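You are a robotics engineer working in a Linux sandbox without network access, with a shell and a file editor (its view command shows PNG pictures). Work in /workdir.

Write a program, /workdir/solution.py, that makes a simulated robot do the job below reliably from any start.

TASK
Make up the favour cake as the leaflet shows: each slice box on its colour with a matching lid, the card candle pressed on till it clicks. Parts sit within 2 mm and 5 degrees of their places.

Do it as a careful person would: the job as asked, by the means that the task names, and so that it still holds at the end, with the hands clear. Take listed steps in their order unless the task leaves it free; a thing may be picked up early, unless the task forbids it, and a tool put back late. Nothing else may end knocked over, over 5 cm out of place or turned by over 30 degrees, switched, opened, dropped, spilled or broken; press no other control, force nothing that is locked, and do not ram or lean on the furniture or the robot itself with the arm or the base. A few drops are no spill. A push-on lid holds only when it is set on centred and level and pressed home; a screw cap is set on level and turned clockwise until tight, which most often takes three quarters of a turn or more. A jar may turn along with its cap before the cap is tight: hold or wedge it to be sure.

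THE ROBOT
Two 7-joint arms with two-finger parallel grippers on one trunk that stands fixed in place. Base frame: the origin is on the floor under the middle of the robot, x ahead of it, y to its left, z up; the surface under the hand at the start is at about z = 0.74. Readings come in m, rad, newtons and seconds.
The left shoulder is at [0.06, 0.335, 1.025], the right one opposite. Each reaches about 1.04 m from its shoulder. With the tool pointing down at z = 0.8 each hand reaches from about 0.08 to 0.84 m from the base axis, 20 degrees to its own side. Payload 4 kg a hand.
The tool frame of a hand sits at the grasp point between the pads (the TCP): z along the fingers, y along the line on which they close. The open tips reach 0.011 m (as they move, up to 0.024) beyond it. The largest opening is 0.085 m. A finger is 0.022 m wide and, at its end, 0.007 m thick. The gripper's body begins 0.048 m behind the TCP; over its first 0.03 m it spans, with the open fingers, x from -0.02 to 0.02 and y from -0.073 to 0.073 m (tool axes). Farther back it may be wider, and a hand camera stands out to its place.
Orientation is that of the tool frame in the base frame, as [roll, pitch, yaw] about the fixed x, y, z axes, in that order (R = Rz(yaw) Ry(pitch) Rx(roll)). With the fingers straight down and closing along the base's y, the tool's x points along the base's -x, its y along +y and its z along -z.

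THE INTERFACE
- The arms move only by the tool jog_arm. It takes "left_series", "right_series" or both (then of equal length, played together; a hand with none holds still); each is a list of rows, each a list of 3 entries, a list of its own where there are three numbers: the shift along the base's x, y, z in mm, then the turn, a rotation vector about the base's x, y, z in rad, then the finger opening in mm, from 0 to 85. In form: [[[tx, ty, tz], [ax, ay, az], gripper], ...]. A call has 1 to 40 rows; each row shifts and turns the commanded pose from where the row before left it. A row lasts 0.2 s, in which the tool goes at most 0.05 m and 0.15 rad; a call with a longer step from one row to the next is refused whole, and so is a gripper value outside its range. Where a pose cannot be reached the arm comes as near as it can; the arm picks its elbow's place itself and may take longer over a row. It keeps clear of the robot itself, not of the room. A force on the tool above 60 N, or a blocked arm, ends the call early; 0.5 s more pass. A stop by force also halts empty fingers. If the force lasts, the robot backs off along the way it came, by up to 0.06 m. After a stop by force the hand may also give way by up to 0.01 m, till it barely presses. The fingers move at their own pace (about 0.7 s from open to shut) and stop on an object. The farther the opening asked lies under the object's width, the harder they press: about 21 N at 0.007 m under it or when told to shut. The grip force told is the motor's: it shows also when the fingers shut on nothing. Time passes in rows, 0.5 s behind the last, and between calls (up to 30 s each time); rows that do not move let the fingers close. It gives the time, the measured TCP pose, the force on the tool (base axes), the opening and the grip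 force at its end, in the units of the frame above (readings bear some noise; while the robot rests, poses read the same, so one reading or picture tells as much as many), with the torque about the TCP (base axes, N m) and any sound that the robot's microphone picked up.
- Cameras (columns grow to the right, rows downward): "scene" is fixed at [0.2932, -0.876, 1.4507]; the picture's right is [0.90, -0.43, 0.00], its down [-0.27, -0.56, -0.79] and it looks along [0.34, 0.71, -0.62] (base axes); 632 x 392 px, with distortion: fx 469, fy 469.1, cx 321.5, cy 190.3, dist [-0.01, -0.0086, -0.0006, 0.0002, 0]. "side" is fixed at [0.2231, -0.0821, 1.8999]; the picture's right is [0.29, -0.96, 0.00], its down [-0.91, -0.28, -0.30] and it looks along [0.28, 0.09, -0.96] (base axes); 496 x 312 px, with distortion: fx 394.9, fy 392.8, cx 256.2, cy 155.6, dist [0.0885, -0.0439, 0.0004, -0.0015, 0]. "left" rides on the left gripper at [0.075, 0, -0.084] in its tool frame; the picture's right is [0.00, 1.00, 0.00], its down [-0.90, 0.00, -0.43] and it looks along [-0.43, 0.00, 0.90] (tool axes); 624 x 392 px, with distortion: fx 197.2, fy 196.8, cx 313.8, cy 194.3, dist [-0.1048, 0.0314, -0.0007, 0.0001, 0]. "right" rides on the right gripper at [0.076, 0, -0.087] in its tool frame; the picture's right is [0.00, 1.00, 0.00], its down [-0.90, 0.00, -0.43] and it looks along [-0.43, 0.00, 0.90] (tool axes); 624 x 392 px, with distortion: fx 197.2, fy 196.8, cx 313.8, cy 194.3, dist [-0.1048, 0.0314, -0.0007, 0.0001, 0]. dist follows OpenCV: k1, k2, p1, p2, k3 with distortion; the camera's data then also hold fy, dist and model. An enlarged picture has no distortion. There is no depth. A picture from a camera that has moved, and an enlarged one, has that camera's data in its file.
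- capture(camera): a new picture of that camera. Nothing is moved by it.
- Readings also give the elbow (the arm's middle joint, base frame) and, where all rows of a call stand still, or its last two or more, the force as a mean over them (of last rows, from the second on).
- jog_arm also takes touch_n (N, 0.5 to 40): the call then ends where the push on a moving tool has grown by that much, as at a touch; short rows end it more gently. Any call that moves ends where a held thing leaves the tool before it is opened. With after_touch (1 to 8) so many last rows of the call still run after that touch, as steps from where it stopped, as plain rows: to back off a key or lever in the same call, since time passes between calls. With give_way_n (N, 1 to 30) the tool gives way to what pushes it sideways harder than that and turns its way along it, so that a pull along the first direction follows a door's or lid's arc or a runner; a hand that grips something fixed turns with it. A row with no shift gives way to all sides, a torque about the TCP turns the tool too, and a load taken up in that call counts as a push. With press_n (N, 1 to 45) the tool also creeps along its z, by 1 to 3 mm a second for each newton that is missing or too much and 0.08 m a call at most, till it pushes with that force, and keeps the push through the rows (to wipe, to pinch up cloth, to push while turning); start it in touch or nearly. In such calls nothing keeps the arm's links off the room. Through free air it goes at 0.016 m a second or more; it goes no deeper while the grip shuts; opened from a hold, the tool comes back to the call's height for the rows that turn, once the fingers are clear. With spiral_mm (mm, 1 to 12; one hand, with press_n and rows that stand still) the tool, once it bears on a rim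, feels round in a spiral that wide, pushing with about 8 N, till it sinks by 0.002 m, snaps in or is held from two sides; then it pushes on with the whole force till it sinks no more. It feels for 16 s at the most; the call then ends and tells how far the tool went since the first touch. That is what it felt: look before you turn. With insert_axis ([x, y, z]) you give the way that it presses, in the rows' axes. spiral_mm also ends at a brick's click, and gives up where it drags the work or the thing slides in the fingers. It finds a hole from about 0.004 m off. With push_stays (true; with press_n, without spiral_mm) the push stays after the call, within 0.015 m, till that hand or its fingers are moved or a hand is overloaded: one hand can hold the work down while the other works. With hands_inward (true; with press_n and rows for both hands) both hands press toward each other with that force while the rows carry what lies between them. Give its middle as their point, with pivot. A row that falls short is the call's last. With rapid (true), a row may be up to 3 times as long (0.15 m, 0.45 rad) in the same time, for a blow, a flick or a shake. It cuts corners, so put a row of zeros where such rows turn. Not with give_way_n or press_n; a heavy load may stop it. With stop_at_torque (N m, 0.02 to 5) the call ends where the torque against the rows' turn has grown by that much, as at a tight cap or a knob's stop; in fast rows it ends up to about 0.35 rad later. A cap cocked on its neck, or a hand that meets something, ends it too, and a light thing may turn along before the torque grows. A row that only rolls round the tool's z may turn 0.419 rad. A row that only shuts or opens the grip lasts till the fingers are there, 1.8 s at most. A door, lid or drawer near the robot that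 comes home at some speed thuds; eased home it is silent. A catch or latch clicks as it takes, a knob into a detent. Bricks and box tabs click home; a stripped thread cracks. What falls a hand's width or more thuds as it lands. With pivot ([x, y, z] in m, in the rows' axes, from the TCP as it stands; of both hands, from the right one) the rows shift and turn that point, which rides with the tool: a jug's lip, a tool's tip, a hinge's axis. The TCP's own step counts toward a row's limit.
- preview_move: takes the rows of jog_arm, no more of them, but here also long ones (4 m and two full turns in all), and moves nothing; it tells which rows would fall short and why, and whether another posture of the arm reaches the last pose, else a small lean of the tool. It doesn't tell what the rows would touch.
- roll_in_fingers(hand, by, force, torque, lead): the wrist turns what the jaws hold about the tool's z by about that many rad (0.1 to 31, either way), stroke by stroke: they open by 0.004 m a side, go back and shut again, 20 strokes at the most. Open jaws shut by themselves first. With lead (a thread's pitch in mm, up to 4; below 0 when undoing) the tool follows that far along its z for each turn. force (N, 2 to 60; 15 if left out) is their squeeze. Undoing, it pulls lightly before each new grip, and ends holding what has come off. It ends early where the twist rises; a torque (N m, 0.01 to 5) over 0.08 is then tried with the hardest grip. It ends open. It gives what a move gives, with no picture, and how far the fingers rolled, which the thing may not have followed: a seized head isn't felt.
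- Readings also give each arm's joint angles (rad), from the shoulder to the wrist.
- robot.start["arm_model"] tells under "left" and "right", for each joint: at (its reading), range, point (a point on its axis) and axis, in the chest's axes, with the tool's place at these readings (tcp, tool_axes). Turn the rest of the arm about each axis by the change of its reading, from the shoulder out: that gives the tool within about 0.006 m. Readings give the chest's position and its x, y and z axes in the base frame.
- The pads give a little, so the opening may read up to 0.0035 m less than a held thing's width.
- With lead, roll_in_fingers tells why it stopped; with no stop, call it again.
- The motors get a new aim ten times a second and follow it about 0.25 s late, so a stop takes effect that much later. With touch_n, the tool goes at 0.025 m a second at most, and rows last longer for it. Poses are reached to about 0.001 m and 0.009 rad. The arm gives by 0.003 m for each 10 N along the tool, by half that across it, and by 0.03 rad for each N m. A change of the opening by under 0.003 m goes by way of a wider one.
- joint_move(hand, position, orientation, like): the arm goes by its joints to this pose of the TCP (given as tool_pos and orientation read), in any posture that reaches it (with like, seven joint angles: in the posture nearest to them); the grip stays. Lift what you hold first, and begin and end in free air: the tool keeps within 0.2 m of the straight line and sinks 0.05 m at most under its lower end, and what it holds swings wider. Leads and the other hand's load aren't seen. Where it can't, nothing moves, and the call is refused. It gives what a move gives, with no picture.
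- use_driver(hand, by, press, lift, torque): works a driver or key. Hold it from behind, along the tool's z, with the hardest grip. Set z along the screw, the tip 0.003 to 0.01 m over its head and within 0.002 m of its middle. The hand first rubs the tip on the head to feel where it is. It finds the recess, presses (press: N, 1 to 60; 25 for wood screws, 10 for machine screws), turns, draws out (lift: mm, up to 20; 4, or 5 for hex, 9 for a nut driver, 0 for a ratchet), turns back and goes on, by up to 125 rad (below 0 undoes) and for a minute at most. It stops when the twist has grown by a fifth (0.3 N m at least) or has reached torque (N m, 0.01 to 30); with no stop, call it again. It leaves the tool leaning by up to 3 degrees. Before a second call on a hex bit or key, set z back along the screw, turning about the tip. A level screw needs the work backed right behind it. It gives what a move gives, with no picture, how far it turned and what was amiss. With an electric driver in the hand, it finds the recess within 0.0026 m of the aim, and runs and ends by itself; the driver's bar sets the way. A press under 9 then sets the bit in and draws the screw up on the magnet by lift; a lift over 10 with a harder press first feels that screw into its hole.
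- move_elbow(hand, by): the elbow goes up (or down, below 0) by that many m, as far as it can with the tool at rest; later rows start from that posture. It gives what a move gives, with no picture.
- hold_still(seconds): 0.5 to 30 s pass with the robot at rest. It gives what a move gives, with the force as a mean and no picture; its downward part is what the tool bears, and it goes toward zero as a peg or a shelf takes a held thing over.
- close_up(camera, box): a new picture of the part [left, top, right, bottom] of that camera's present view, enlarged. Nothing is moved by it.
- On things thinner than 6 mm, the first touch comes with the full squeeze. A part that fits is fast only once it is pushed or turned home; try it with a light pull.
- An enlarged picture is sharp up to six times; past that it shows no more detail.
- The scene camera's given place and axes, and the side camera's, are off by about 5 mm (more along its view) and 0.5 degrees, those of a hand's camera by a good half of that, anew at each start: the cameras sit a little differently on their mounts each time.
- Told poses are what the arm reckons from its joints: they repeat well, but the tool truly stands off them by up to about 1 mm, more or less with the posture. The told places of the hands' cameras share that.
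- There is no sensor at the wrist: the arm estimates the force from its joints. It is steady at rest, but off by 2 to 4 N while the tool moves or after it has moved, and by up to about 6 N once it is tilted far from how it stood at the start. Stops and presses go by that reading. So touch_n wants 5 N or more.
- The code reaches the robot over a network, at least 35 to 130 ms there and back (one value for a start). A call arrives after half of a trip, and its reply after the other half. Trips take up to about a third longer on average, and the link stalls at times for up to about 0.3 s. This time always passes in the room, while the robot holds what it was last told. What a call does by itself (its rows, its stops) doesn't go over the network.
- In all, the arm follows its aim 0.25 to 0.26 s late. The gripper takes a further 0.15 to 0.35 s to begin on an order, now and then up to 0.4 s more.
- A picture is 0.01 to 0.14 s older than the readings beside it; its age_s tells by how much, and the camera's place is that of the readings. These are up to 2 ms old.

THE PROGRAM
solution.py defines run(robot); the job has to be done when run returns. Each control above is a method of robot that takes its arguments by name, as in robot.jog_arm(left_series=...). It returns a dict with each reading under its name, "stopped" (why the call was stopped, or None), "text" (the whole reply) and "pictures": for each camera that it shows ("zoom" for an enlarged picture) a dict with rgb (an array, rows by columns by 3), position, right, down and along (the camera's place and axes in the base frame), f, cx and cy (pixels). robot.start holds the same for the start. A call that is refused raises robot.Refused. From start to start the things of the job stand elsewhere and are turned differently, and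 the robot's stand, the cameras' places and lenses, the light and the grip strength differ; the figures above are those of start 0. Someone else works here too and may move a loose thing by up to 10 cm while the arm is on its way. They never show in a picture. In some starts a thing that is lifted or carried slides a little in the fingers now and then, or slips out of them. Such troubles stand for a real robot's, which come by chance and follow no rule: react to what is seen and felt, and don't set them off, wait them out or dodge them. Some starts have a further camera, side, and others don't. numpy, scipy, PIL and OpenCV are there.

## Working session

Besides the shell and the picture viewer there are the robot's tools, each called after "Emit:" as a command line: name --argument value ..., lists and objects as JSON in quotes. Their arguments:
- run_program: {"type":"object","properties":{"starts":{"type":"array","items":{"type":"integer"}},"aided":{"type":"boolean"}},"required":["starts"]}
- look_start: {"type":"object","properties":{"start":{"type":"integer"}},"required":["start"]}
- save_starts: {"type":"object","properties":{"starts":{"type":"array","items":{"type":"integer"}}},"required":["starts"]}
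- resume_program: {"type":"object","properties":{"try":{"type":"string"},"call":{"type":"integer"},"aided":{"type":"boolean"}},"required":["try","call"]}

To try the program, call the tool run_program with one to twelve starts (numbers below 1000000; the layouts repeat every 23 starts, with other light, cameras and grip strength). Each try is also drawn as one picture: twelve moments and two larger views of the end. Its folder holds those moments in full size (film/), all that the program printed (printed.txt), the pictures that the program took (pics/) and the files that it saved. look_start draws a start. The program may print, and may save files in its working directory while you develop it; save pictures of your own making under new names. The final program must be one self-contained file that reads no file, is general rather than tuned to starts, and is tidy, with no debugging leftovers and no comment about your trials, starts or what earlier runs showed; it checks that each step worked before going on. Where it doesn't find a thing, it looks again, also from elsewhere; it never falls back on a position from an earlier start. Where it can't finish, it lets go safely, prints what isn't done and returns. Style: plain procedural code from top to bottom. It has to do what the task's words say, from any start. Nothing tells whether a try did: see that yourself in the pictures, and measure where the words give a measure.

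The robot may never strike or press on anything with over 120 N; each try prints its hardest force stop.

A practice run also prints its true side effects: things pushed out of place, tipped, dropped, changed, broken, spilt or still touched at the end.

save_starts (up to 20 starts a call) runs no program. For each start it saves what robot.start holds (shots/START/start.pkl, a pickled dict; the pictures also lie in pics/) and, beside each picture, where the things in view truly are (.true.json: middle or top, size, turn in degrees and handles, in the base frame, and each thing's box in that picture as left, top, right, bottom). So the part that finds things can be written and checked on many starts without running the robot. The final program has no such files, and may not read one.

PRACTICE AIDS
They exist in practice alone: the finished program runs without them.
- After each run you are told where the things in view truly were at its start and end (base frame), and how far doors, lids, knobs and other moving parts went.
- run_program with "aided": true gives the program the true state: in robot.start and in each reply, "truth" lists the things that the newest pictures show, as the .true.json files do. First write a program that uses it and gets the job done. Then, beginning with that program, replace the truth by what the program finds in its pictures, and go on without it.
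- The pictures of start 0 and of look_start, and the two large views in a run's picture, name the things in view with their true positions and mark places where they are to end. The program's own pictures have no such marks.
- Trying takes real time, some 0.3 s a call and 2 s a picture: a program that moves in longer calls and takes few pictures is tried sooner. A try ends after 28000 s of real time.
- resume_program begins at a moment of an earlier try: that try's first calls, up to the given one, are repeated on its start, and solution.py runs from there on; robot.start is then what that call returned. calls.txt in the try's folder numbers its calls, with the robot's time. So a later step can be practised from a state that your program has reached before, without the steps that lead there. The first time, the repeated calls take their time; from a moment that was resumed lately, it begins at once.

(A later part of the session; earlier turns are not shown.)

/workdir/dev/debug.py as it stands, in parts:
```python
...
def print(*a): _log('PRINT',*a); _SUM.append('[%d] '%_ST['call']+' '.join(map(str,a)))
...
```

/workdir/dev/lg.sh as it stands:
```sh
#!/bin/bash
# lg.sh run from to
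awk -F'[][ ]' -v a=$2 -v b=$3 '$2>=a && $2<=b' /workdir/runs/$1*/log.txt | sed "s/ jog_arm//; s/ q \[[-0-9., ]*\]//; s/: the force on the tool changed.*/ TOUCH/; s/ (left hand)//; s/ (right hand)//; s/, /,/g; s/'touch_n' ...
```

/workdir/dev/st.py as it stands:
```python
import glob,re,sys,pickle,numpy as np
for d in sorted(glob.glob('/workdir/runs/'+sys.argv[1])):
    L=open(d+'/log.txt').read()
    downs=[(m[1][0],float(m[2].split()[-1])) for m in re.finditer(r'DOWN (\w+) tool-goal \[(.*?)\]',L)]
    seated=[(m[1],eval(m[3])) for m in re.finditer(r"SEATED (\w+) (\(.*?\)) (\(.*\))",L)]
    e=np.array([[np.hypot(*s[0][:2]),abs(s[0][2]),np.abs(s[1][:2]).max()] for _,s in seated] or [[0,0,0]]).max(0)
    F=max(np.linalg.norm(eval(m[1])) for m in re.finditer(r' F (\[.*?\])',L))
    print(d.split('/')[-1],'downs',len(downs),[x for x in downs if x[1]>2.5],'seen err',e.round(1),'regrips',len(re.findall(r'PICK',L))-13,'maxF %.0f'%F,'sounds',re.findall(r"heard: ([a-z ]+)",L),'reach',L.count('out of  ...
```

View /workdir/runs/022_start1014/film.png

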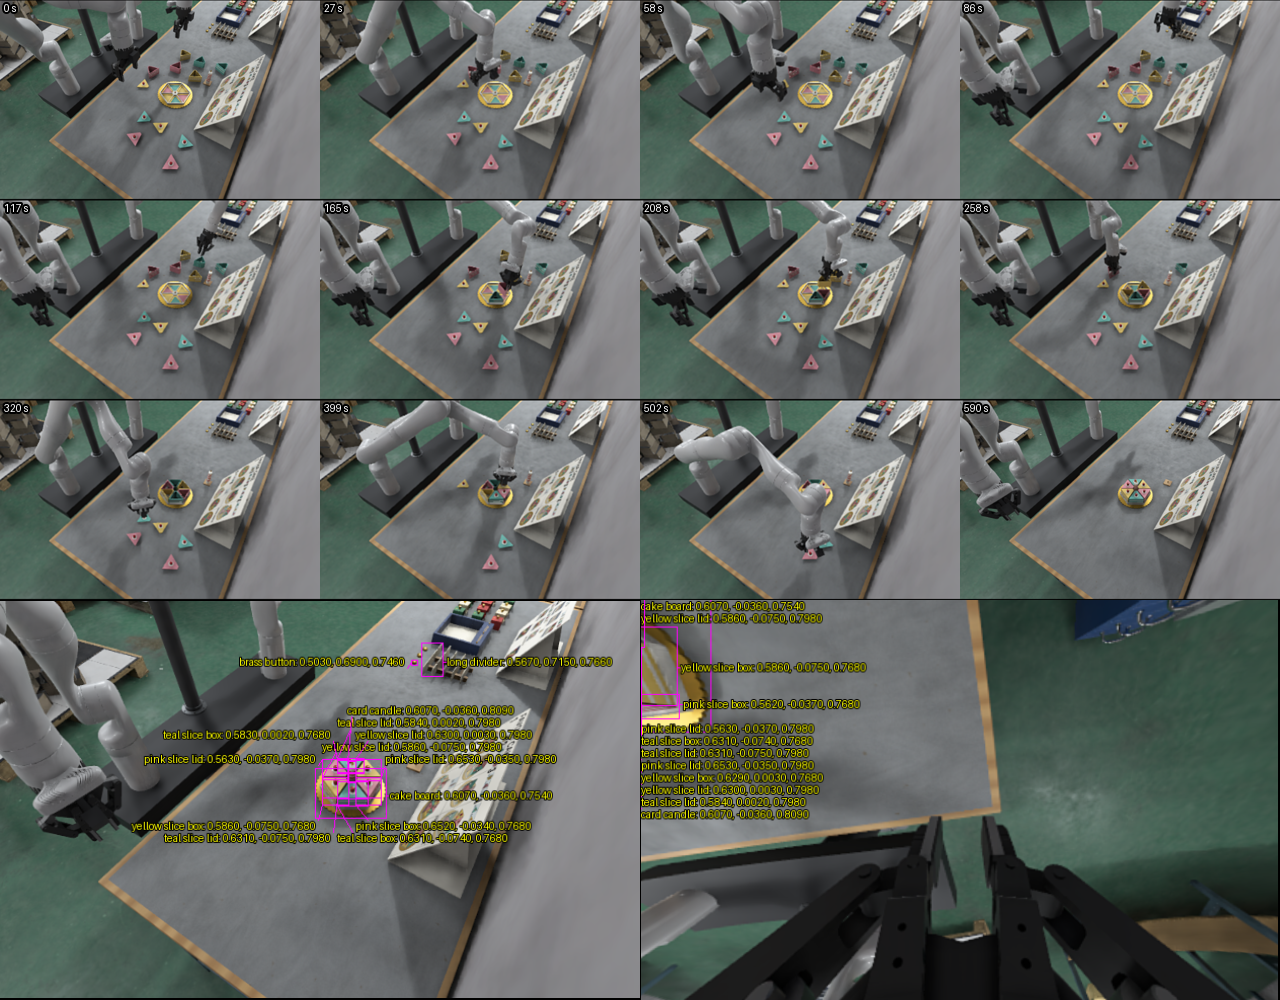

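Emit:
run_program --starts '[1024,1025,1026,1027,1028,1029,1030,1031,1032,1033,1034]'

```text
start 1024: the program ran to its end; ended at 503 s after 268 calls; force stops 0; side effects: none; picture: runs/023_start1024/film.png
truly, at the start (base frame, m): cake board middle [0.665, 0.03, 0.754], turned -90.0 degrees; pink slice box middle [0.497, -0.036, 0.762], turned -166.0 degrees; pink slice lid middle [0.76, -0.369, 0.754], turned 149.0 degrees; yellow slice box middle [0.761, 0.205, 0.762], turned 67.0 degrees; yellow slice lid middle [0.482, -0.195, 0.754], turned -88.0 degrees; teal slice box middle [0.625, 0.421, 0.762], turned -3.0 degrees; teal slice lid middle [0.642, -0.131, 0.754], turned 102.0 degrees; pink slice box middle [0.509, 0.207, 0.762], turned -140.0 degrees; pink slice lid middle [0.506, -0.33, 0.754], turned -86.0 degrees; yellow slice box middle [0.493, 0.379, 0.762], turned 115.0 degrees; yellow slice lid middle [0.778, -0.199, 0.754], turned -43.0 degrees; teal slice box middle [0.762, 0.344, 0.762], turned -27.0 degrees; teal slice lid middle [0.635, -0.242, 0.754], turned 119.0 degrees; card candle middle [0.825, 0.022, 0.8], turned -83.0 degrees
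truly, at the end (base frame, m): cake board middle [0.664, 0.03, 0.754], turned -90.0 degrees; pink slice box middle [0.709, 0.03, 0.768], turned -90.0 degrees; pink slice lid middle [0.709, 0.03, 0.798], turned -90.0 degrees; yellow slice box middle [0.687, 0.069, 0.768], turned -30.0 degrees; yellow slice lid middle [0.643, -0.009, 0.798], turned 151.0 degrees; teal slice box middle [0.688, -0.009, 0.768], turned -150.0 degrees; teal slice lid middle [0.642, 0.069, 0.798], turned 30.0 degrees; pink slice box middle [0.62, 0.029, 0.768], turned 90.0 degrees; pink slice lid middle [0.62, 0.029, 0.798], turned 90.0 degrees; yellow slice box middle [0.642, -0.009, 0.768], turned 151.0 degrees; yellow slice lid middle [0.687, 0.069, 0.798], turned -31.0 degrees; teal slice box middle [0.642, 0.069, 0.768], turned 30.0 degrees; teal slice lid middle [0.688, -0.009, 0.798], turned -150.0 degrees; card candle middle [0.664, 0.03, 0.809], turned -39.0 degrees; brass button middle [0.553, 0.74, 0.746], turned -90.0 degrees; long divider middle [0.617, 0.765, 0.766], turned -90.0 degrees
[183] setback: the yellow lid is no longer where it was
[268] the cake is made up
real 497 s cpu 67 s, 87 pictures

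start 1025: the program ran to its end; ended at 524 s after 271 calls; force stops 0; side effects: none; picture: runs/023_start1025/film.png
truly, at the start (base frame, m): cake board middle [0.482, 0.017, 0.754], turned 95.0 degrees; pink slice box middle [0.527, 0.224, 0.762], turned 176.0 degrees; pink slice lid middle [0.728, -0.228, 0.754], turned -75.0 degrees; yellow slice box middle [0.862, 0.377, 0.762], turned 85.0 degrees; yellow slice lid middle [0.702, -0.358, 0.754], turned 101.0 degrees; teal slice box middle [0.389, 0.242, 0.762], turned 82.0 degrees; teal slice lid middle [0.609, -0.152, 0.754], turned -11.0 degrees; pink slice box middle [0.724, 0.186, 0.762], turned 123.0 degrees; pink slice lid middle [0.468, -0.161, 0.754], turned -39.0 degrees; yellow slice box middle [0.51, 0.368, 0.762], turned -51.0 degrees; yellow slice lid middle [0.737, -0.042, 0.754], turned 102.0 degrees; teal slice box middle [0.738, 0.383, 0.762], turned -44.0 degrees; teal slice lid middle [0.522, -0.346, 0.754], turned -6.0 degrees; card candle middle [0.734, 0.054, 0.8], turned -87.0 degrees; peg block middle [0.734, 0.054, 0.75], turned -87.0 degrees
truly, at the end (base frame, m): cake board middle [0.482, 0.016, 0.754], turned 95.0 degrees; pink slice box middle [0.527, 0.019, 0.768], turned -85.0 degrees; pink slice lid middle [0.437, 0.012, 0.798], turned 94.0 degrees; yellow slice box middle [0.463, -0.024, 0.768], turned 154.0 degrees; yellow slice lid middle [0.502, 0.056, 0.798], turned -25.0 degrees; teal slice box middle [0.457, 0.054, 0.768], turned 34.0 degrees; teal slice lid middle [0.508, -0.021, 0.798], turned -146.0 degrees; pink slice box middle [0.437, 0.012, 0.768], turned 94.0 degrees; pink slice lid middle [0.527, 0.019, 0.798], turned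 -85.0 degrees; yellow slice box middle [0.501, 0.057, 0.768], turned -26.0 degrees; yellow slice lid middle [0.464, -0.024, 0.798], turned 154.0 degrees; teal slice box middle [0.508, -0.021, 0.768], turned -146.0 degrees; teal slice lid middle [0.457, 0.054, 0.798], turned 34.0 degrees; card candle middle [0.482, 0.016, 0.809], turned -83.0 degrees; brass button middle [0.503, 0.74, 0.746], turned -90.0 degrees; long divider middle [0.567, 0.765, 0.766], turned -90.0 degrees
[271] the cake is made up
real 514 s cpu 62 s, 89 pictures

start 1026: the program ran to its end; ended at 487 s after 275 calls; force stops 0; side effects: none; picture: runs/023_start1026/film.png
truly, at the start (base frame, m): cake board middle [0.615, -0.07, 0.754], turned -90.0 degrees; pink slice box middle [0.493, 0.145, 0.762], turned -146.0 degrees; pink slice lid middle [0.668, -0.411, 0.754], turned -2.0 degrees; yellow slice box middle [0.729, 0.256, 0.762], turned 149.0 degrees; yellow slice lid middle [0.495, -0.268, 0.754], turned -122.0 degrees; teal slice box middle [0.693, 0.102, 0.762], turned -145.0 degrees; teal slice lid middle [0.63, -0.284, 0.754], turned 87.0 degrees; pink slice box middle [0.447, 0.019, 0.762], turned 86.0 degrees; pink slice lid middle [0.447, -0.455, 0.754], turned -93.0 degrees; yellow slice box middle [0.503, 0.347, 0.762], turned 106.0 degrees; yellow slice lid middle [0.72, -0.26, 0.754], turned -95.0 degrees; teal slice box middle [0.628, 0.346, 0.762], turned 99.0 degrees; teal slice lid middle [0.796, -0.392, 0.754], turned 67.0 degrees; card candle middle [0.753, -0.045, 0.8], turned -87.0 degrees; peg block middle [0.753, -0.045, 0.75], turned -87.0 degrees; leaflet middle [0.909, -0.078, 0.873], turned -94.0 degrees
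truly, at the end (base frame, m): cake board middle [0.615, -0.07, 0.754], turned -90.0 degrees; pink slice box middle [0.661, -0.07, 0.768], turned -90.0 degrees; pink slice lid middle [0.57, -0.07, 0.798], turned 90.0 degrees; yellow slice box middle [0.593, -0.109, 0.768], turned 150.0 degrees; yellow slice lid middle [0.593, -0.109, 0.798], turned 150.0 degrees; teal slice box middle [0.638, -0.109, 0.768], turned -150.0 degrees; teal slice lid middle [0.637, -0.109, 0.798], turned -150.0 degrees; pink slice box middle [0.57, -0.07, 0.768], turned 90.0 degrees; pink slice lid middle [0.661, -0.069, 0.798], turned -90.0 degrees; yellow slice box middle [0.637, -0.031, 0.768], turned -29.0 degrees; yellow slice lid middle [0.637, -0.031, 0.798], turned -29.0 degrees; teal slice box middle [0.593, -0.031, 0.768], turned 30.0 degrees; teal slice lid middle [0.592, -0.031, 0.798], turned 30.0 degrees; card candle middle [0.615, -0.07, 0.809], turned -87.0 degrees; long divider middle [0.567, 0.665, 0.766], turned -90.0 degrees; long divider middle [0.603, 0.665, 0.766], turned -90.0 degrees
[78] setback: the pink box is no longer where it was
[275] the cake is made up
real 510 s cpu 69 s, 94 pictures

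start 1027: the program ran to its end; ended at 574 s after 296 calls; force stops 0; side effects: none; picture: runs/023_start1027/film.png
truly, at the start (base frame, m): cake board middle [0.649, -0.074, 0.754], turned -91.0 degrees; pink slice box middle [0.44, -0.008, 0.762], turned -94.0 degrees; pink slice lid middle [0.76, -0.397, 0.754], turned -88.0 degrees; yellow slice box middle [0.694, 0.216, 0.762], turned -24.0 degrees; yellow slice lid middle [0.522, -0.295, 0.754], turned -12.0 degrees; teal slice box middle [0.93, 0.294, 0.762], turned 167.0 degrees; teal slice lid middle [0.928, -0.322, 0.754], turned 167.0 degrees; pink slice box middle [0.784, 0.33, 0.762], turned 90.0 degrees; pink slice lid middle [0.627, -0.523, 0.754], turned -150.0 degrees; yellow slice box middle [0.53, 0.117, 0.762], turned -17.0 degrees; yellow slice lid middle [0.654, -0.267, 0.754], turned 128.0 degrees; teal slice box middle [0.464, 0.299, 0.762], turned 28.0 degrees; teal slice lid middle [0.621, -0.398, 0.754], turned 85.0 degrees; card candle middle [0.809, -0.01, 0.8], turned -112.0 degrees
truly, at the end (base frame, m): cake board middle [0.65, -0.074, 0.754], turned -91.0 degrees; pink slice box middle [0.695, -0.075, 0.768], turned -91.0 degrees; pink slice lid middle [0.605, -0.074, 0.798], turned 89.0 degrees; yellow slice box middle [0.627, -0.112, 0.768], turned 149.0 degrees; yellow slice lid middle [0.627, -0.112, 0.798], turned 149.0 degrees; teal slice box middle [0.628, -0.035, 0.768], turned 29.0 degrees; teal slice lid middle [0.628, -0.035, 0.798], turned 29.0 degrees; pink slice box middle [0.605, -0.073, 0.768], turned 89.0 degrees; pink slice lid middle [0.696, -0.075, 0.798], turned -91.0 degrees; yellow slice box middle [0.673, -0.036,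 0.768], turned -31.0 degrees; yellow slice lid middle [0.673, -0.036, 0.798], turned -32.0 degrees; teal slice box middle [0.671, -0.113, 0.768], turned -151.0 degrees; teal slice lid middle [0.671, -0.114, 0.798], turned -151.0 degrees; card candle middle [0.65, -0.074, 0.809], turned -68.0 degrees; long divider middle [0.617, 0.665, 0.766], turned -90.0 degrees; long divider middle [0.653, 0.665, 0.766], turned -90.0 degrees
[296] the cake is made up
real 565 s cpu 76 s, 91 pictures

start 1028: the program ran to its end; ended at 519 s after 271 calls; force stops 0; side effects: none; picture: runs/023_start1028/film.png
truly, at the start (base frame, m): cake board middle [0.665, 0.03, 0.754], turned -90.0 degrees; pink slice box middle [0.458, 0.123, 0.762], turned 14.0 degrees; pink slice lid middle [0.768, -0.281, 0.754], turned -104.0 degrees; yellow slice box middle [0.708, 0.281, 0.762], turned -80.0 degrees; yellow slice lid middle [0.469, 0.026, 0.754], turned 90.0 degrees; teal slice box middle [0.885, 0.379, 0.762], turned -148.0 degrees; teal slice lid middle [0.676, -0.298, 0.754], turned 85.0 degrees; pink slice box middle [0.752, 0.412, 0.762], turned -54.0 degrees; pink slice lid middle [0.726, -0.164, 0.754], turned -58.0 degrees; yellow slice box middle [0.607, 0.375, 0.762], turned 56.0 degrees; yellow slice lid middle [0.927, -0.284, 0.754], turned 92.0 degrees; teal slice box middle [0.42, 0.34, 0.762], turned -69.0 degrees; teal slice lid middle [0.579, -0.184, 0.754], turned -92.0 degrees; card candle middle [0.672, 0.182, 0.8], turned -84.0 degrees; brass button middle [0.553, 0.74, 0.746], turned -90.0 degrees
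truly, at the end (base frame, m): cake board middle [0.665, 0.03, 0.754], turned -90.0 degrees; pink slice box middle [0.62, 0.029, 0.768], turned 90.0 degrees; pink slice lid middle [0.711, 0.031, 0.798], turned -90.0 degrees; yellow slice box middle [0.688, 0.069, 0.768], turned -30.0 degrees; yellow slice lid middle [0.688, 0.069, 0.798], turned -30.0 degrees; teal slice box middle [0.643, 0.069, 0.768], turned 30.0 degrees; teal slice lid middle [0.688, -0.009, 0.798], turned -149.0 degrees; pink slice box middle [0.711, 0.03, 0.768], turned -90.0 degrees; pink slice lid middle [0.62, 0.029, 0.798], turned 90.0 degrees; yellow slice box middle [0.643, -0.009, 0.768], turned 151.0 degrees; yellow slice lid middle [0.643, -0.009, 0.798], turned 151.0 degrees; teal slice box middle [0.688, -0.009, 0.768], turned -150.0 degrees; teal slice lid middle [0.643, 0.069, 0.798], turned 30.0 degrees; card candle middle [0.665, 0.03, 0.809], turned -83.0 degrees; brass button middle [0.553, 0.74, 0.746], turned -90.0 degrees; long divider middle [0.617, 0.765, 0.766], turned -90.0 degrees
[271] the cake is made up
real 500 s cpu 59 s, 83 pictures

start 1029: the program ran to its end; ended at 511 s after 268 calls; force stops 0; side effects: none; picture: runs/023_start1029/film.png
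truly, at the start (base frame, m): cake board middle [0.635, -0.035, 0.754], turned -77.0 degrees; pink slice box middle [0.579, 0.224, 0.762], turned -103.0 degrees; pink slice lid middle [0.947, -0.324, 0.754], turned 176.0 degrees; yellow slice box middle [0.753, 0.411, 0.762], turned 149.0 degrees; yellow slice lid middle [0.754, -0.347, 0.754], turned -76.0 degrees; teal slice box middle [0.749, 0.302, 0.762], turned 145.0 degrees; teal slice lid middle [0.623, -0.225, 0.754], turned 20.0 degrees; pink slice box middle [0.736, 0.168, 0.762], turned -28.0 degrees; pink slice lid middle [0.481, -0.257, 0.754], turned -128.0 degrees; yellow slice box middle [0.633, 0.401, 0.762], turned -69.0 degrees; yellow slice lid middle [0.839, -0.199, 0.754], turned -109.0 degrees; teal slice box middle [0.951, 0.346, 0.762], turned 141.0 degrees; teal slice lid middle [0.643, -0.45, 0.754], turned 17.0 degrees; card candle middle [0.833, 0.043, 0.8], turned -57.0 degrees
truly, at the end (base frame, m): cake board middle [0.635, -0.035, 0.754], turned -77.0 degrees; pink slice box middle [0.68, -0.025, 0.768], turned -77.0 degrees; pink slice lid middle [0.591, -0.045, 0.798], turned 103.0 degrees; yellow slice box middle [0.622, -0.077, 0.768], turned 163.0 degrees; yellow slice lid middle [0.649, 0.008, 0.798], turned -17.0 degrees; teal slice box middle [0.666, -0.068, 0.768], turned -138.0 degrees; teal slice lid middle [0.665, -0.068, 0.798], turned -138.0 degrees; pink slice box middle [0.591, -0.045, 0.768], turned 103.0 degrees; pink slice lid middle [0.679, -0.026, 0.798], turned -77.0 degrees; yellow slice box middle [0.649, 0.008, 0.768], turned -17.0 degrees; yellow slice lid middle [0.622, -0.077, 0.798], turned 163.0 degrees; teal slice box middle [0.605, -0.002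, 0.768], turned 42.0 degrees; teal slice lid middle [0.605, -0.002, 0.798], turned 42.0 degrees; card candle middle [0.635, -0.035, 0.809], turned -45.0 degrees; brass button middle [0.603, 0.69, 0.746], turned -90.0 degrees; long divider middle [0.667, 0.715, 0.766], turned -90.0 degrees
[268] the cake is made up
real 491 s cpu 56 s, 87 pictures

start 1030: the program ran to its end; ended at 521 s after 284 calls; force stops 0; side effects: none; picture: runs/023_start1030/film.png
truly, at the start (base frame, m): cake board middle [0.615, 0.08, 0.754], turned -90.0 degrees; pink slice box middle [0.739, 0.511, 0.762], turned -175.0 degrees; pink slice lid middle [0.872, -0.225, 0.754], turned 128.0 degrees; yellow slice box middle [0.678, 0.241, 0.762], turned -82.0 degrees; yellow slice lid middle [0.411, 0.042, 0.754], turned -153.0 degrees; teal slice box middle [0.646, 0.414, 0.762], turned -88.0 degrees; teal slice lid middle [0.427, -0.125, 0.754], turned 20.0 degrees; pink slice box middle [0.363, 0.183, 0.762], turned 31.0 degrees; pink slice lid middle [0.382, -0.255, 0.754], turned 77.0 degrees; yellow slice box middle [0.454, 0.426, 0.762], turned 80.0 degrees; yellow slice lid middle [0.576, -0.097, 0.754], turned -39.0 degrees; teal slice box middle [0.74, 0.359, 0.762], turned -168.0 degrees; teal slice lid middle [0.753, -0.18, 0.754], turned 15.0 degrees; card candle middle [0.759, 0.067, 0.8], turned -73.0 degrees
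truly, at the end (base frame, m): cake board middle [0.616, 0.08, 0.754], turned -90.0 degrees; pink slice box middle [0.571, 0.08, 0.768], turned 90.0 degrees; pink slice lid middle [0.572, 0.08, 0.798], turned 90.0 degrees; yellow slice box middle [0.638, 0.119, 0.768], turned -30.0 degrees; yellow slice lid middle [0.594, 0.041, 0.798], turned 150.0 degrees; teal slice box middle [0.639, 0.041, 0.768], turned -150.0 degrees; teal slice lid middle [0.639, 0.041, 0.798], turned -150.0 degrees; pink slice box middle [0.661, 0.081, 0.768], turned -90.0 degrees; pink slice lid middle [0.661, 0.081, 0.798], turned -90.0 degrees; yellow slice box middle [0.594, 0.041, 0.768], turned 150.0 degrees; yellow slice lid middle [0.639, 0.119, 0.798], turned -30.0 degrees; teal slice box middle [0.593, 0.119, 0.768], turned 30.0 degrees; teal slice lid middle [0.594, 0.119, 0.798], turned 31.0 degrees; card candle middle [0.616, 0.08, 0.809], turned -73.0 degrees; brass button middle [0.503, 0.79, 0.746], turned -90.0 degrees; long divider middle [0.567, 0.815, 0.766], turned -90.0 degrees
[284] the cake is made up
real 528 s cpu 59 s, 96 pictures

start 1031: the program ran to its end; ended at 524 s after 276 calls; force stops 0; side effects: none; picture: runs/023_start1031/film.png
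truly, at the start (base frame, m): cake board middle [0.603, -0.063, 0.754], turned 97.0 degrees; pink slice box middle [0.454, 0.155, 0.762], turned -82.0 degrees; pink slice lid middle [0.659, -0.367, 0.754], turned 15.0 degrees; yellow slice box middle [0.785, 0.083, 0.762], turned 99.0 degrees; yellow slice lid middle [0.778, -0.221, 0.754], turned 114.0 degrees; teal slice box middle [0.693, 0.255, 0.762], turned 109.0 degrees; teal slice lid middle [0.65, -0.278, 0.754], turned -1.0 degrees; pink slice box middle [0.676, 0.126, 0.762], turned 92.0 degrees; pink slice lid middle [0.522, -0.317, 0.754], turned -44.0 degrees; yellow slice box middle [0.587, 0.251, 0.762], turned 143.0 degrees; yellow slice lid middle [0.772, -0.351, 0.754], turned -36.0 degrees; teal slice box middle [0.837, 0.265, 0.762], turned 160.0 degrees; teal slice lid middle [0.698, -0.509, 0.754], turned 116.0 degrees; card candle middle [0.823, -0.077, 0.8], turned -73.0 degrees
truly, at the end (base frame, m): cake board middle [0.603, -0.063, 0.754], turned 97.0 degrees; pink slice box middle [0.649, -0.057, 0.768], turned -83.0 degrees; pink slice lid middle [0.558, -0.068, 0.798], turned 96.0 degrees; yellow slice box middle [0.586, -0.104, 0.768], turned 157.0 degrees; yellow slice lid middle [0.587, -0.103, 0.798], turned 157.0 degrees; teal slice box middle [0.631, -0.099, 0.768], turned -143.0 degrees; teal slice lid middle [0.631, -0.099, 0.798], turned -143.0 degrees; pink slice box middle [0.558, -0.068, 0.768], turned 97.0 degrees; pink slice lid middle [0.649, -0.057, 0.798], turned -83.0 degrees; yellow slice box middle [0.621, -0.021, 0.768], turned -23.0 degrees; yellow slice lid middle [0.621, -0.021, 0.798], turned -24.0 degrees; teal slice box middle [0.577, -0.026, 0.768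], turned 37.0 degrees; teal slice lid middle [0.577, -0.025, 0.798], turned 37.0 degrees; card candle middle [0.603, -0.063, 0.809], turned -36.0 degrees; brass button middle [0.553, 0.64, 0.746], turned -90.0 degrees; long divider middle [0.617, 0.665, 0.766], turned -90.0 degrees
[276] the cake is made up
real 535 s cpu 60 s, 84 pictures

start 1032: the program ran to its end; ended at 534 s after 274 calls; force stops 0; side effects: none; picture: runs/023_start1032/film.png
truly, at the start (base frame, m): cake board middle [0.487, -0.123, 0.754], turned -36.0 degrees; pink slice box middle [0.509, 0.118, 0.762], turned 21.0 degrees; pink slice lid middle [0.739, -0.155, 0.754], turned -143.0 degrees; yellow slice box middle [0.73, 0.339, 0.762], turned -168.0 degrees; yellow slice lid middle [0.446, -0.337, 0.754], turned 12.0 degrees; teal slice box middle [0.712, 0.224, 0.762], turned 103.0 degrees; teal slice lid middle [0.557, -0.371, 0.754], turned -2.0 degrees; pink slice box middle [0.699, 0.118, 0.762], turned 83.0 degrees; pink slice lid middle [0.595, -0.546, 0.754], turned 58.0 degrees; yellow slice box middle [0.49, 0.286, 0.762], turned -15.0 degrees; yellow slice lid middle [0.84, -0.475, 0.754], turned -51.0 degrees; teal slice box middle [0.816, 0.209, 0.762], turned -31.0 degrees; teal slice lid middle [0.708, -0.327, 0.754], turned 37.0 degrees; card candle middle [0.757, 0.022, 0.8], turned -113.0 degrees; peg block middle [0.757, 0.022, 0.75], turned -113.0 degrees
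truly, at the end (base frame, m): cake board middle [0.488, -0.123, 0.754], turned -35.0 degrees; pink slice box middle [0.462, -0.16, 0.768], turned 145.0 degrees; pink slice lid middle [0.514, -0.087, 0.798], turned -35.0 degrees; yellow slice box middle [0.469, -0.083, 0.768], turned 25.0 degrees; yellow slice lid middle [0.508, -0.165, 0.798], turned -156.0 degrees; teal slice box middle [0.533, -0.128, 0.768], turned -95.0 degrees; teal slice lid middle [0.443, -0.119, 0.798], turned 84.0 degrees; pink slice box middle [0.514, -0.087, 0.768], turned -35.0 degrees; pink slice lid middle [0.463, -0.16, 0.798], turned 145.0 degrees; yellow slice box middle [0.508, -0.164, 0.768], turned -156.0 degrees; yellow slice lid middle [0.47, -0.082, 0.798], turned 25.0 degrees; teal slice box middle [0.443, -0.119, 0.768], turned 84.0 degrees; teal slice lid middle [0.533, -0.127, 0.798], turned -95.0 degrees; card candle middle [0.488, -0.123, 0.809], turned -58.0 degrees; brass button middle [0.553, 0.59, 0.746], turned -90.0 degrees; long divider middle [0.617, 0.615, 0.766], turned -90.0 degrees
[60] setback: the yellow box is no longer where it was
[274] the cake is made up
real 554 s cpu 68 s, 91 pictures

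start 1033: the program ran to its end; ended at 619 s after 308 calls; force stops 0; side effects: none; picture: runs/023_start1033/film.png
truly, at the start (base frame, m): cake board middle [0.615, 0.03, 0.754], turned -90.0 degrees; pink slice box middle [0.406, 0.122, 0.762], turned 76.0 degrees; pink slice lid middle [0.391, -0.246, 0.754], turned -171.0 degrees; yellow slice box middle [0.73, 0.268, 0.762], turned 12.0 degrees; yellow slice lid middle [0.718, -0.189, 0.754], turned -95.0 degrees; teal slice box middle [0.571, 0.4, 0.762], turned 26.0 degrees; teal slice lid middle [0.788, -0.305, 0.754], turned 41.0 degrees; pink slice box middle [0.549, 0.209, 0.762], turned -41.0 degrees; pink slice lid middle [0.573, -0.129, 0.754], turned 171.0 degrees; yellow slice box middle [0.32, 0.242, 0.762], turned -8.0 degrees; yellow slice lid middle [0.397, 0.01, 0.754], turned -130.0 degrees; teal slice box middle [0.817, 0.369, 0.762], turned 116.0 degrees; teal slice lid middle [0.52, -0.401, 0.754], turned 137.0 degrees; card candle middle [0.761, 0.116, 0.8], turned -96.0 degrees
truly, at the end (base frame, m): cake board middle [0.615, 0.03, 0.754], turned -90.0 degrees; pink slice box middle [0.571, 0.03, 0.768], turned 90.0 degrees; pink slice lid middle [0.571, 0.03, 0.798], turned 90.0 degrees; yellow slice box middle [0.638, 0.07, 0.768], turned -30.0 degrees; yellow slice lid middle [0.638, 0.07, 0.798], turned -30.0 degrees; teal slice box middle [0.638, -0.009, 0.768], turned -150.0 degrees; teal slice lid middle [0.594, 0.07, 0.798], turned 30.0 degrees; pink slice box middle [0.661, 0.03, 0.768], turned -89.0 degrees; pink slice lid middle [0.661, 0.03, 0.798], turned -89.0 degrees; yellow slice box middle [0.593, -0.009, 0.768], turned 150.0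 degrees; yellow slice lid middle [0.594, -0.009, 0.798], turned 150.0 degrees; teal slice box middle [0.593, 0.07, 0.768], turned 30.0 degrees; teal slice lid middle [0.638, -0.009, 0.798], turned -150.0 degrees; card candle middle [0.615, 0.03, 0.809], turned -96.0 degrees; brass button middle [0.503, 0.74, 0.746], turned -90.0 degrees; long divider middle [0.567, 0.765, 0.766], turned -90.0 degrees
[76] setback: the teal box lies otherwise than it seemed to
[84] setback: the teal box slipped out of the fingers
[95] setback: the teal box slipped out of the fingers
[206] setback: the teal lid slipped out of the fingers
[308] the cake is made up
real 604 s cpu 101 s, 96 pictures

start 1034: the program ran to its end; ended at 498 s after 262 calls; force stops 0; side effects: none; picture: runs/023_start1034/film.png
truly, at the start (base frame, m): cake board middle [0.684, -0.071, 0.754], turned -89.0 degrees; pink slice box middle [0.479, 0.045, 0.762], turned -91.0 degrees; pink slice lid middle [0.679, -0.48, 0.754], turned 177.0 degrees; yellow slice box middle [0.558, 0.316, 0.762], turned 105.0 degrees; yellow slice lid middle [0.584, -0.33, 0.754], turned -87.0 degrees; teal slice box middle [0.734, 0.344, 0.762], turned -15.0 degrees; teal slice lid middle [0.68, -0.259, 0.754], turned -4.0 degrees; pink slice box middle [0.72, 0.116, 0.762], turned -82.0 degrees; pink slice lid middle [0.733, -0.373, 0.754], turned -61.0 degrees; yellow slice box middle [0.584, 0.092, 0.762], turned -95.0 degrees; yellow slice lid middle [0.844, -0.264, 0.754], turned 72.0 degrees; teal slice box middle [0.897, 0.223, 0.762], turned -43.0 degrees; teal slice lid middle [0.568, -0.477, 0.754], turned -100.0 degrees; card candle middle [0.847, -0.072, 0.8], turned -85.0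 degrees
truly, at the end (base frame, m): cake board middle [0.684, -0.071, 0.754], turned -89.0 degrees; pink slice box middle [0.73, -0.069, 0.768], turned -89.0 degrees; pink slice lid middle [0.64, -0.071, 0.798], turned 91.0 degrees; yellow slice box middle [0.663, -0.11, 0.768], turned 151.0 degrees; yellow slice lid middle [0.707, -0.031, 0.798], turned -30.0 degrees; teal slice box middle [0.708, -0.109, 0.768], turned -150.0 degrees; teal slice lid middle [0.662, -0.032, 0.798], turned 30.0 degrees; pink slice box middle [0.64, -0.071, 0.768], turned 91.0 degrees; pink slice lid middle [0.73, -0.069, 0.798], turned -89.0 degrees; yellow slice box middle [0.707, -0.031, 0.768], turned -29.0 degrees; yellow slice lid middle [0.663, -0.11, 0.798], turned 151.0 degrees; teal slice box middle [0.662, -0.032, 0.768], turned 30.0 degrees; teal slice lid middle [0.708, -0.11, 0.798], turned -150.0 degrees; card candle middle [0.684, -0.071, 0.809], turned -55.0 degrees; long divider middle [0.667, 0.665, 0.766], turned -90.0 degrees; long divider middle [0.703, 0.665, 0.766], turned -90.0 degrees
[262] the cake is made up
real 473 s cpu 51 s, 80 pictures
```

```bash
cd /workdir; python3 dev/st.py '023*'; dev/lg.sh 023_start1033 74 101 | grep -v "fit#.*board\|likeliest" | cut -c1-150; cat runs/023_start1033/printed.txt | cut -c1-100 | head -3
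```

```text
023_start1024 downs 13 [] seen err [0.7 0.7 0.5] regrips 1 maxF 6 sounds ['snap'] reach 0 the cake is made up
023_start1025 downs 13 [] seen err [0.9 0.6 0.4] regrips 0 maxF 5 sounds ['snap'] reach 0 the cake is made up
023_start1026 downs 13 [] seen err [0.9 0.5 0.4] regrips 1 maxF 5 sounds ['snap'] reach 0 the cake is made up
023_start1027 downs 13 [] seen err [0.5 0.7 0.4] regrips 2 maxF 6 sounds ['snap'] reach 0 the cake is made up
023_start1028 downs 13 [] seen err [0.7 0.7 0.4] regrips 0 maxF 5 sounds ['snap'] reach 0 the cake is made up
023_start1029 downs 13 [] seen err [0.8 0.7 0.3] regrips 0 maxF 7 sounds ['snap'] reach 0 the cake is made up
023_start1030 downs 13 [] seen err [0.5 0.8 0.4] regrips 0 maxF 6 sounds ['snap'] reach 0 the cake is made up
023_start1031 downs 15 [('l', 4.4), ('l', 5.1)] seen err [1.  0.5 0.5] regrips 0 maxF 5 sounds ['snap'] reach 0 the cake is made up
023_start1032 downs 13 [] seen err [0.8 0.6 0.3] regrips 1 maxF 7 sounds ['snap'] reach 0 the cake is made up
023_start1033 downs 13 [] seen err [0.9 0.8 0.4] regrips 4 maxF 6 sounds ['snap'] reach 0 the cake is made up
023_start1034 downs 13 [] seen err [0.7 0.6 0.5] regrips 0 maxF 5 sounds ['snap'] reach 0 the cake is made up
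[74 144s]   fit#29 box 1 ([659.8,30.2,747.0],[-0.2,-0.1,0.4]) share 0.84 moved 0.4
[74 144s] SEATED True ('box',0) ([-0.1,0.4,0.4],[-0.2,-0.1,0.2])
[74 144s] FILL ('box',5)
[74 144s] PLAN teal box ([571.7,411.8,739.4],[0.3,-0.2,-124.1]) 0.4 left lean 4 to None
[74 144s] PLAN teal box ([820.5,369.1,738.8],[0.1,-0.0,-153.7]) 0.91 left lean 16 to None
[74 144s] PICK teal box left ([571.7,411.8,739.4],[0.3,-0.2,-124.1])
[75 147s]   . left 12  [551.9,392.1,833.9] F [-1.4,-0.6,-0.3] w 0.0199 0.2 
[76 147s]   fit#30 box 1 ([571.6,399.8,741.2],[-0.2,0.3,115.8]) share 0.93 moved 0.0
[76 147s] PRINT setback: the teal box lies otherwise than it seemed to
[76 147s] FILL ('box',5)
[76 147s] PLAN teal box ([571.6,399.8,741.2],[-0.2,0.3,115.8]) 0.42 left lean 4 to None
[76 147s] PLAN teal box ([820.5,369.1,738.8],[0.1,-0.0,-153.7]) 0.91 left lean 16 to None
[76 147s] PICK teal box left ([571.6,399.8,741.2],[-0.2,0.3,115.8])
[77 152s]   . left 11  [562.5,427.6,835.6] F [0.0,-1.1,1.0] w 0.0199 0.1 
[78 152s]   fit#31 box 1 ([571.7,399.7,741.0],[-0.3,-0.2,115.8]) share 0.91 moved 0.0
[79 154s]   . left 2  [562.1,426.0,830.9] F [-0.2,-1.1,0.4] w 0.0199 0.1 
[80 157s]   . left 10 {t8} [559.5,425.3,786.0] F [-0.4,-0.9,0.2] w 0.0199 0.1 
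[81 158s]   . left 1  [559.6,425.3,786.2] F [0.0,-0.9,0.1] w 0.0024 31.2 
[82 160s]   . left 5  [558.9,425.0,806.1] F [0.1,-0.6,-0.2] w 0.0024 31.0 
[83 162s]   . left 34  [581.4,312.4,851.5] F [-0.3,-3.0,0.4] w 0.0 29.4 !! ['stopped in row 12: the held thing left the tool; the commanded pose is no
[84 164s]   . left 3  [581.5,315.2,891.6] F [1.0,-0.9,0.4] w 0.0 29.6 
[84 164s] PRINT setback: the teal box slipped out of the fingers
[84 164s] FILL ('box',5)
[85 166s]   . left 6  [503.2,314.6,947.2] F [-1.0,-0.5,0.2] w 0.0852 0.0 
[86 166s]   fit#32 box 1 ([576.0,373.7,739.2],[-0.2,0.2,95.9]) share 0.92 moved 0.0
[87 166s]   fit#33 box 1 ([575.4,373.6,739.6],[-0.1,0.3,96.0]) share 0.97 moved 0.0
[87 166s]   fit#34 box 1 ([575.4,373.5,739.6],[-0.1,0.3,96.0]) share 0.97 moved 0.0
[87 166s] FALLEN view 86 missing [] box ([575.4,373.5,739.6],[-0.1,0.3,96.0])
[87 166s] PLAN teal box ([820.5,369.1,738.8],[0.1,-0.0,-153.7]) 0.91 left lean 16 to None
[87 166s] PLAN teal box ([575.4,373.5,739.6],[-0.1,0.3,96.0]) 0.42 left lean 4 to None
[87 166s] PICK teal box left ([575.4,373.5,739.6],[-0.1,0.3,96.0])
[88 180s]   . left 7  [577.1,402.8,834.3] F [-0.6,-1.5,2.0] w 0.0199 0.1 
[89 180s]   fit#35 box 1 ([575.0,372.3,740.9],[-0.2,-0.0,96.0]) share 0.91 moved 0.0
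[90 183s]   . left 2  [575.4,401.0,831.2] F [-0.6,-1.3,0.9] w 0.0199 0.0 
[91 185s]   . left 11 {t8} [572.2,401.0,785.9] F [0.8,-1.0,1.4] w 0.0199 0.0 
[92 187s]   . left 1  [572.2,401.0,785.9] F [0.6,-1.1,2.0] w 0.0024 31.3 
[93 188s]   . left 5  [572.2,401.1,806.2] F [0.5,-0.4,1.1] w 0.0024 31.0 
[94 191s]   . left 32  [585.3,324.4,851.5] F [0.1,-2.3,0.0] w 0.0 27.7 !! ['stopped in row 10: the held thing left the tool; the commanded pose is now
[95 192s]   . left 3  [585.2,326.1,891.9] F [0.0,-1.4,1.2] w 0.0 28.0 
[95 192s] PRINT setback: the teal box slipped out of the fingers
[95 192s] FILL ('box',5)
[96 194s]   . left 6  [503.8,324.4,947.2] F [-1.2,-1.5,0.0] w 0.0852 0.1 
[97 194s]   fit#36 box 1 ([580.5,406.2,739.4],[-0.1,0.3,89.7]) share 0.95 moved 0.0
[98 194s]   fit#37 box 1 ([580.0,405.7,740.1],[-0.1,0.3,89.7]) share 0.98 moved 0.0
[98 194s]   fit#38 box 1 ([580.0,405.7,740.1],[-0.1,0.3,89.7]) share 0.98 moved 0.0
[98 194s] FALLEN view 97 missing [] box ([580.0,405.7,740.1],[-0.1,0.3,89.7])
[98 194s] PLAN teal box ([820.5,369.1,738.8],[0.1,-0.0,-153.7]) 0.91 left lean 16 to None
[98 194s] PLAN teal box ([580.0,405.7,740.1],[-0.1,0.3,89.7]) 0.42 left lean 4 to None
[98 194s] PICK teal box left ([580.0,405.7,740.1],[-0.1,0.3,89.7])
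[99 209s]   . left 7  [584.3,435.2,835.0] F [0.5,0.0,1.5] w 0.0199 0.0 
[100 209s]   fit#39 box 1 ([579.7,404.9,741.0],[-0.2,-0.1,89.8]) share 0.92 moved 0.0
[101 211s]   . left 2  [582.7,433.0,831.6] F [0.0,-0.3,1.9] w 0.0199 0.1 
[76] setback: the teal box lies otherwise than it seemed to
[84] setback: the teal box slipped out of the fingers
[95] setback: the teal box slipped out of the fingers
```

```bash
cd /workdir && ls runs | head -8; ls runs/003*/pics | head -20; ls out | head -40
```

```text
003_start0
004_start0
005_start0
006_start0
007_start0
008_start0
009_start0
010_start0
000_left.json
000_left.png
000_right.json
000_right.png
000_scene.json
000_scene.png
000_side.json
000_side.png
002_right.json
002_right.png
a.png
a1.png
a2.png
a3.png
b.png
c.png
d.png
m_scene_0.png
m_scene_12.png
m_scene_18.png
m_scene_6.png
q.pkl
q2.pkl
q3.pkl
```

```bash
cd /workdir && python3 - <<'E'
import glob,cv2,numpy as np
fs=sorted(glob.glob('runs/003*/pics/*zoom*.png'))[:20]; ims=[]
for f in fs:
    i=cv2.resize(cv2.imread(f),(260,164)); cv2.putText(i,f.split('/')[-1][:3],(3,18),0,.6,(0,0,255),2); ims.append(i)
while len(ims)%5: ims.append(ims[0]*0)
cv2.imwrite('out/a.png',np.vstack([np.hstack(ims[i:i+5]) for i in range(0,len(ims),5)])); print(len(fs))
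E
```

```text
Traceback (most recent call last):
  File "<stdin>", line 6, in <module>
ValueError: need at least one array to concatenate
```

View /workdir/out/a.png

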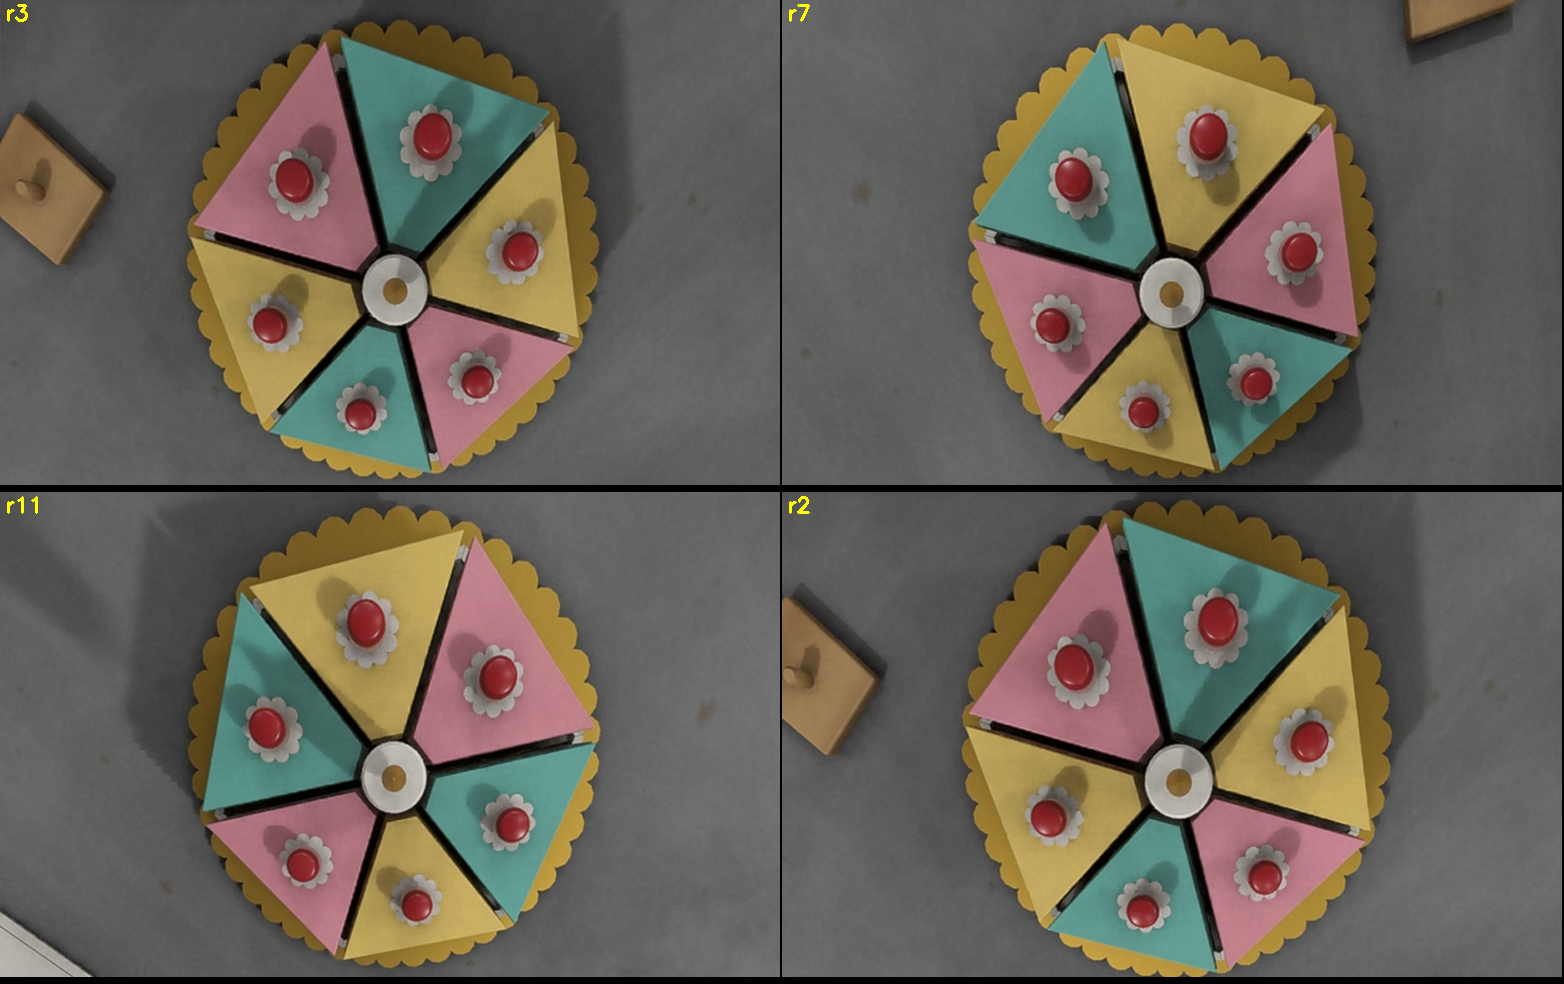

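```bash
cd /workdir && ls runs/00*/pics | grep -v json | tr '\n' ' ' | cut -c1-1500; echo; ls; python3 - <<'E'
import glob,cv2,numpy as np
fs=[f for r in ('003','004','005') for f in sorted(glob.glob('runs/%s*/pics/*.png'%r)) if '/000_' not in f][:30]; ims=[]
for f in fs:
    i=cv2.resize(cv2.imread(f),(220,138)); cv2.putText(i,f[5:8]+'/'+f.split('/')[-1][:-4],(3,14),0,.45,(0,0,255),1); ims.append(i)
while len(ims)%6: ims.append(ims[0]*0)
cv2.imwrite('out/sheet.png',np.vstack([np.hstack(ims[i:i+6]) for i in range(0,len(ims),6)])); print(len(fs))
E
```

```text
runs/003_start0/pics: 000_left.png 000_right.png 000_scene.png 000_side.png 002_right.png  runs/004_start0/pics: 000_left.png 000_right.png 000_scene.png 000_side.png 001_zoom.png 002_zoom.png 003_zoom.png 004_zoom.png 005_zoom.png 006_zoom.png 009_right.png 011_zoom.png 012_zoom.png 014_right.png 015_zoom.png 017_left.png 018_zoom.png 019_scene.png 020_zoom.png 021_zoom.png 023_zoom.png 024_zoom.png  runs/005_start0/pics: 000_left.png 000_right.png 000_scene.png 000_side.png 005_zoom.png 008_zoom.png 010_zoom.png 013_zoom.png 015_zoom.png 018_zoom.png 020_zoom.png 023_zoom.png 025_zoom.png 028_zoom.png 030_zoom.png 033_zoom.png 035_zoom.png 038_zoom.png 042_zoom.png 044_zoom.png 047_zoom.png 049_zoom.png 052_zoom.png 054_zoom.png 057_zoom.png 058_zoom.png 060_zoom.png 062_zoom.png 065_zoom.png 067_zoom.png 070_zoom.png 072_zoom.png 075_zoom.png 077_zoom.png 079_zoom.png 082_zoom.png  runs/006_start0/pics: 000_left.png 000_right.png 000_scene.png 000_side.png 014_zoom.png 016_zoom.png 019_zoom.png 021_zoom.png 025_left.png 026_zoom.png 029_zoom.png 033_zoom.png 038_zoom.png 041_zoom.png 045_right.png 046_zoom.png 049_zoom.png 054_zoom.png 058_right.png 059_zoom.png 060_zoom.png 064_zoom.png 070_zoom.png 073_right.png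 074_zoom.png 079_zoom.png  runs/007_start0/pics: 000_left.png 000_right.png 000_scene.png 000_side.png 007_right.png 008_zoom.png  runs/008_start0/pics: 000_left.png 000_right.png 000_scene.png 000_side.png 007_right.png 008_zoom.png 011_right.png 013_zoom.png 01

dev
out
pics
runs
shots
solution.py
start0
30
```

View /workdir/out/sheet.png

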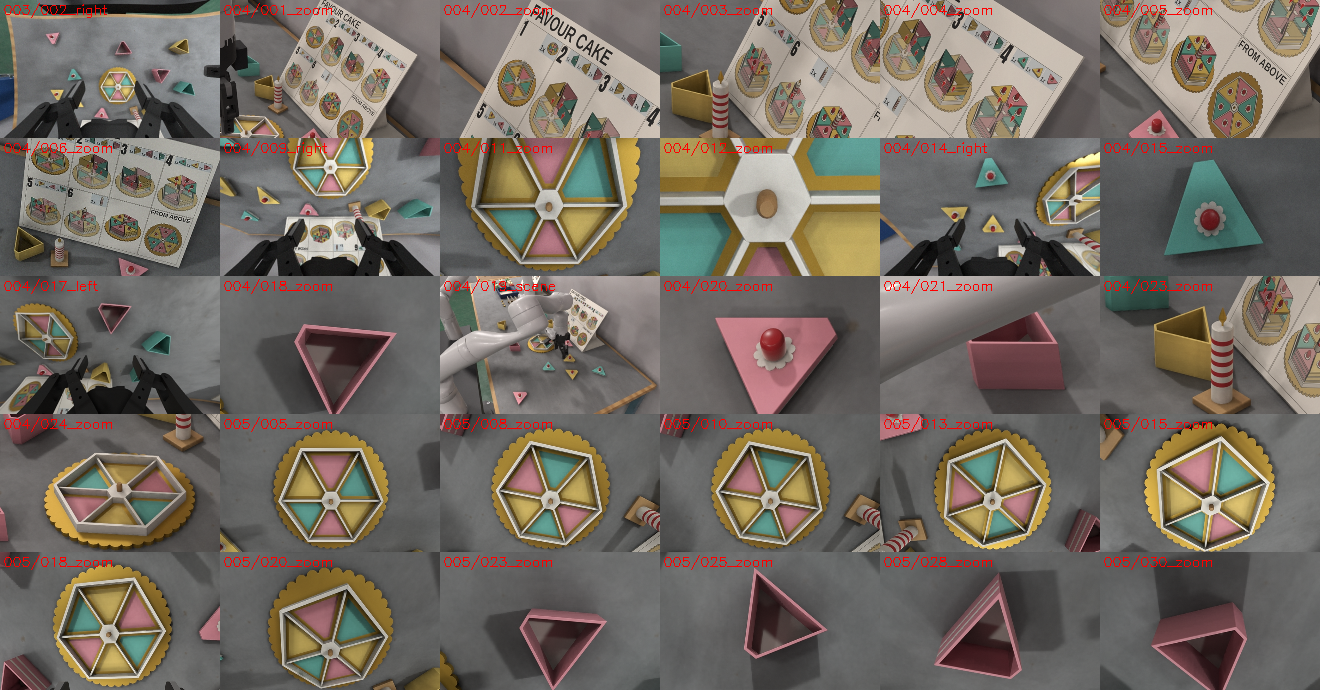

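```bash
cd /workdir && python3 - <<'E'
import cv2,numpy as np
ims=[cv2.resize(cv2.imread('runs/004_start0/pics/%03d_zoom.png'%i),(780,486),interpolation=cv2.INTER_CUBIC) for i in (6,2,4,5)]
cv2.imwrite('out/leaflet.png',np.vstack([np.hstack(ims[:2]),np.hstack(ims[2:])]))
E
```

```text
(no output)
```

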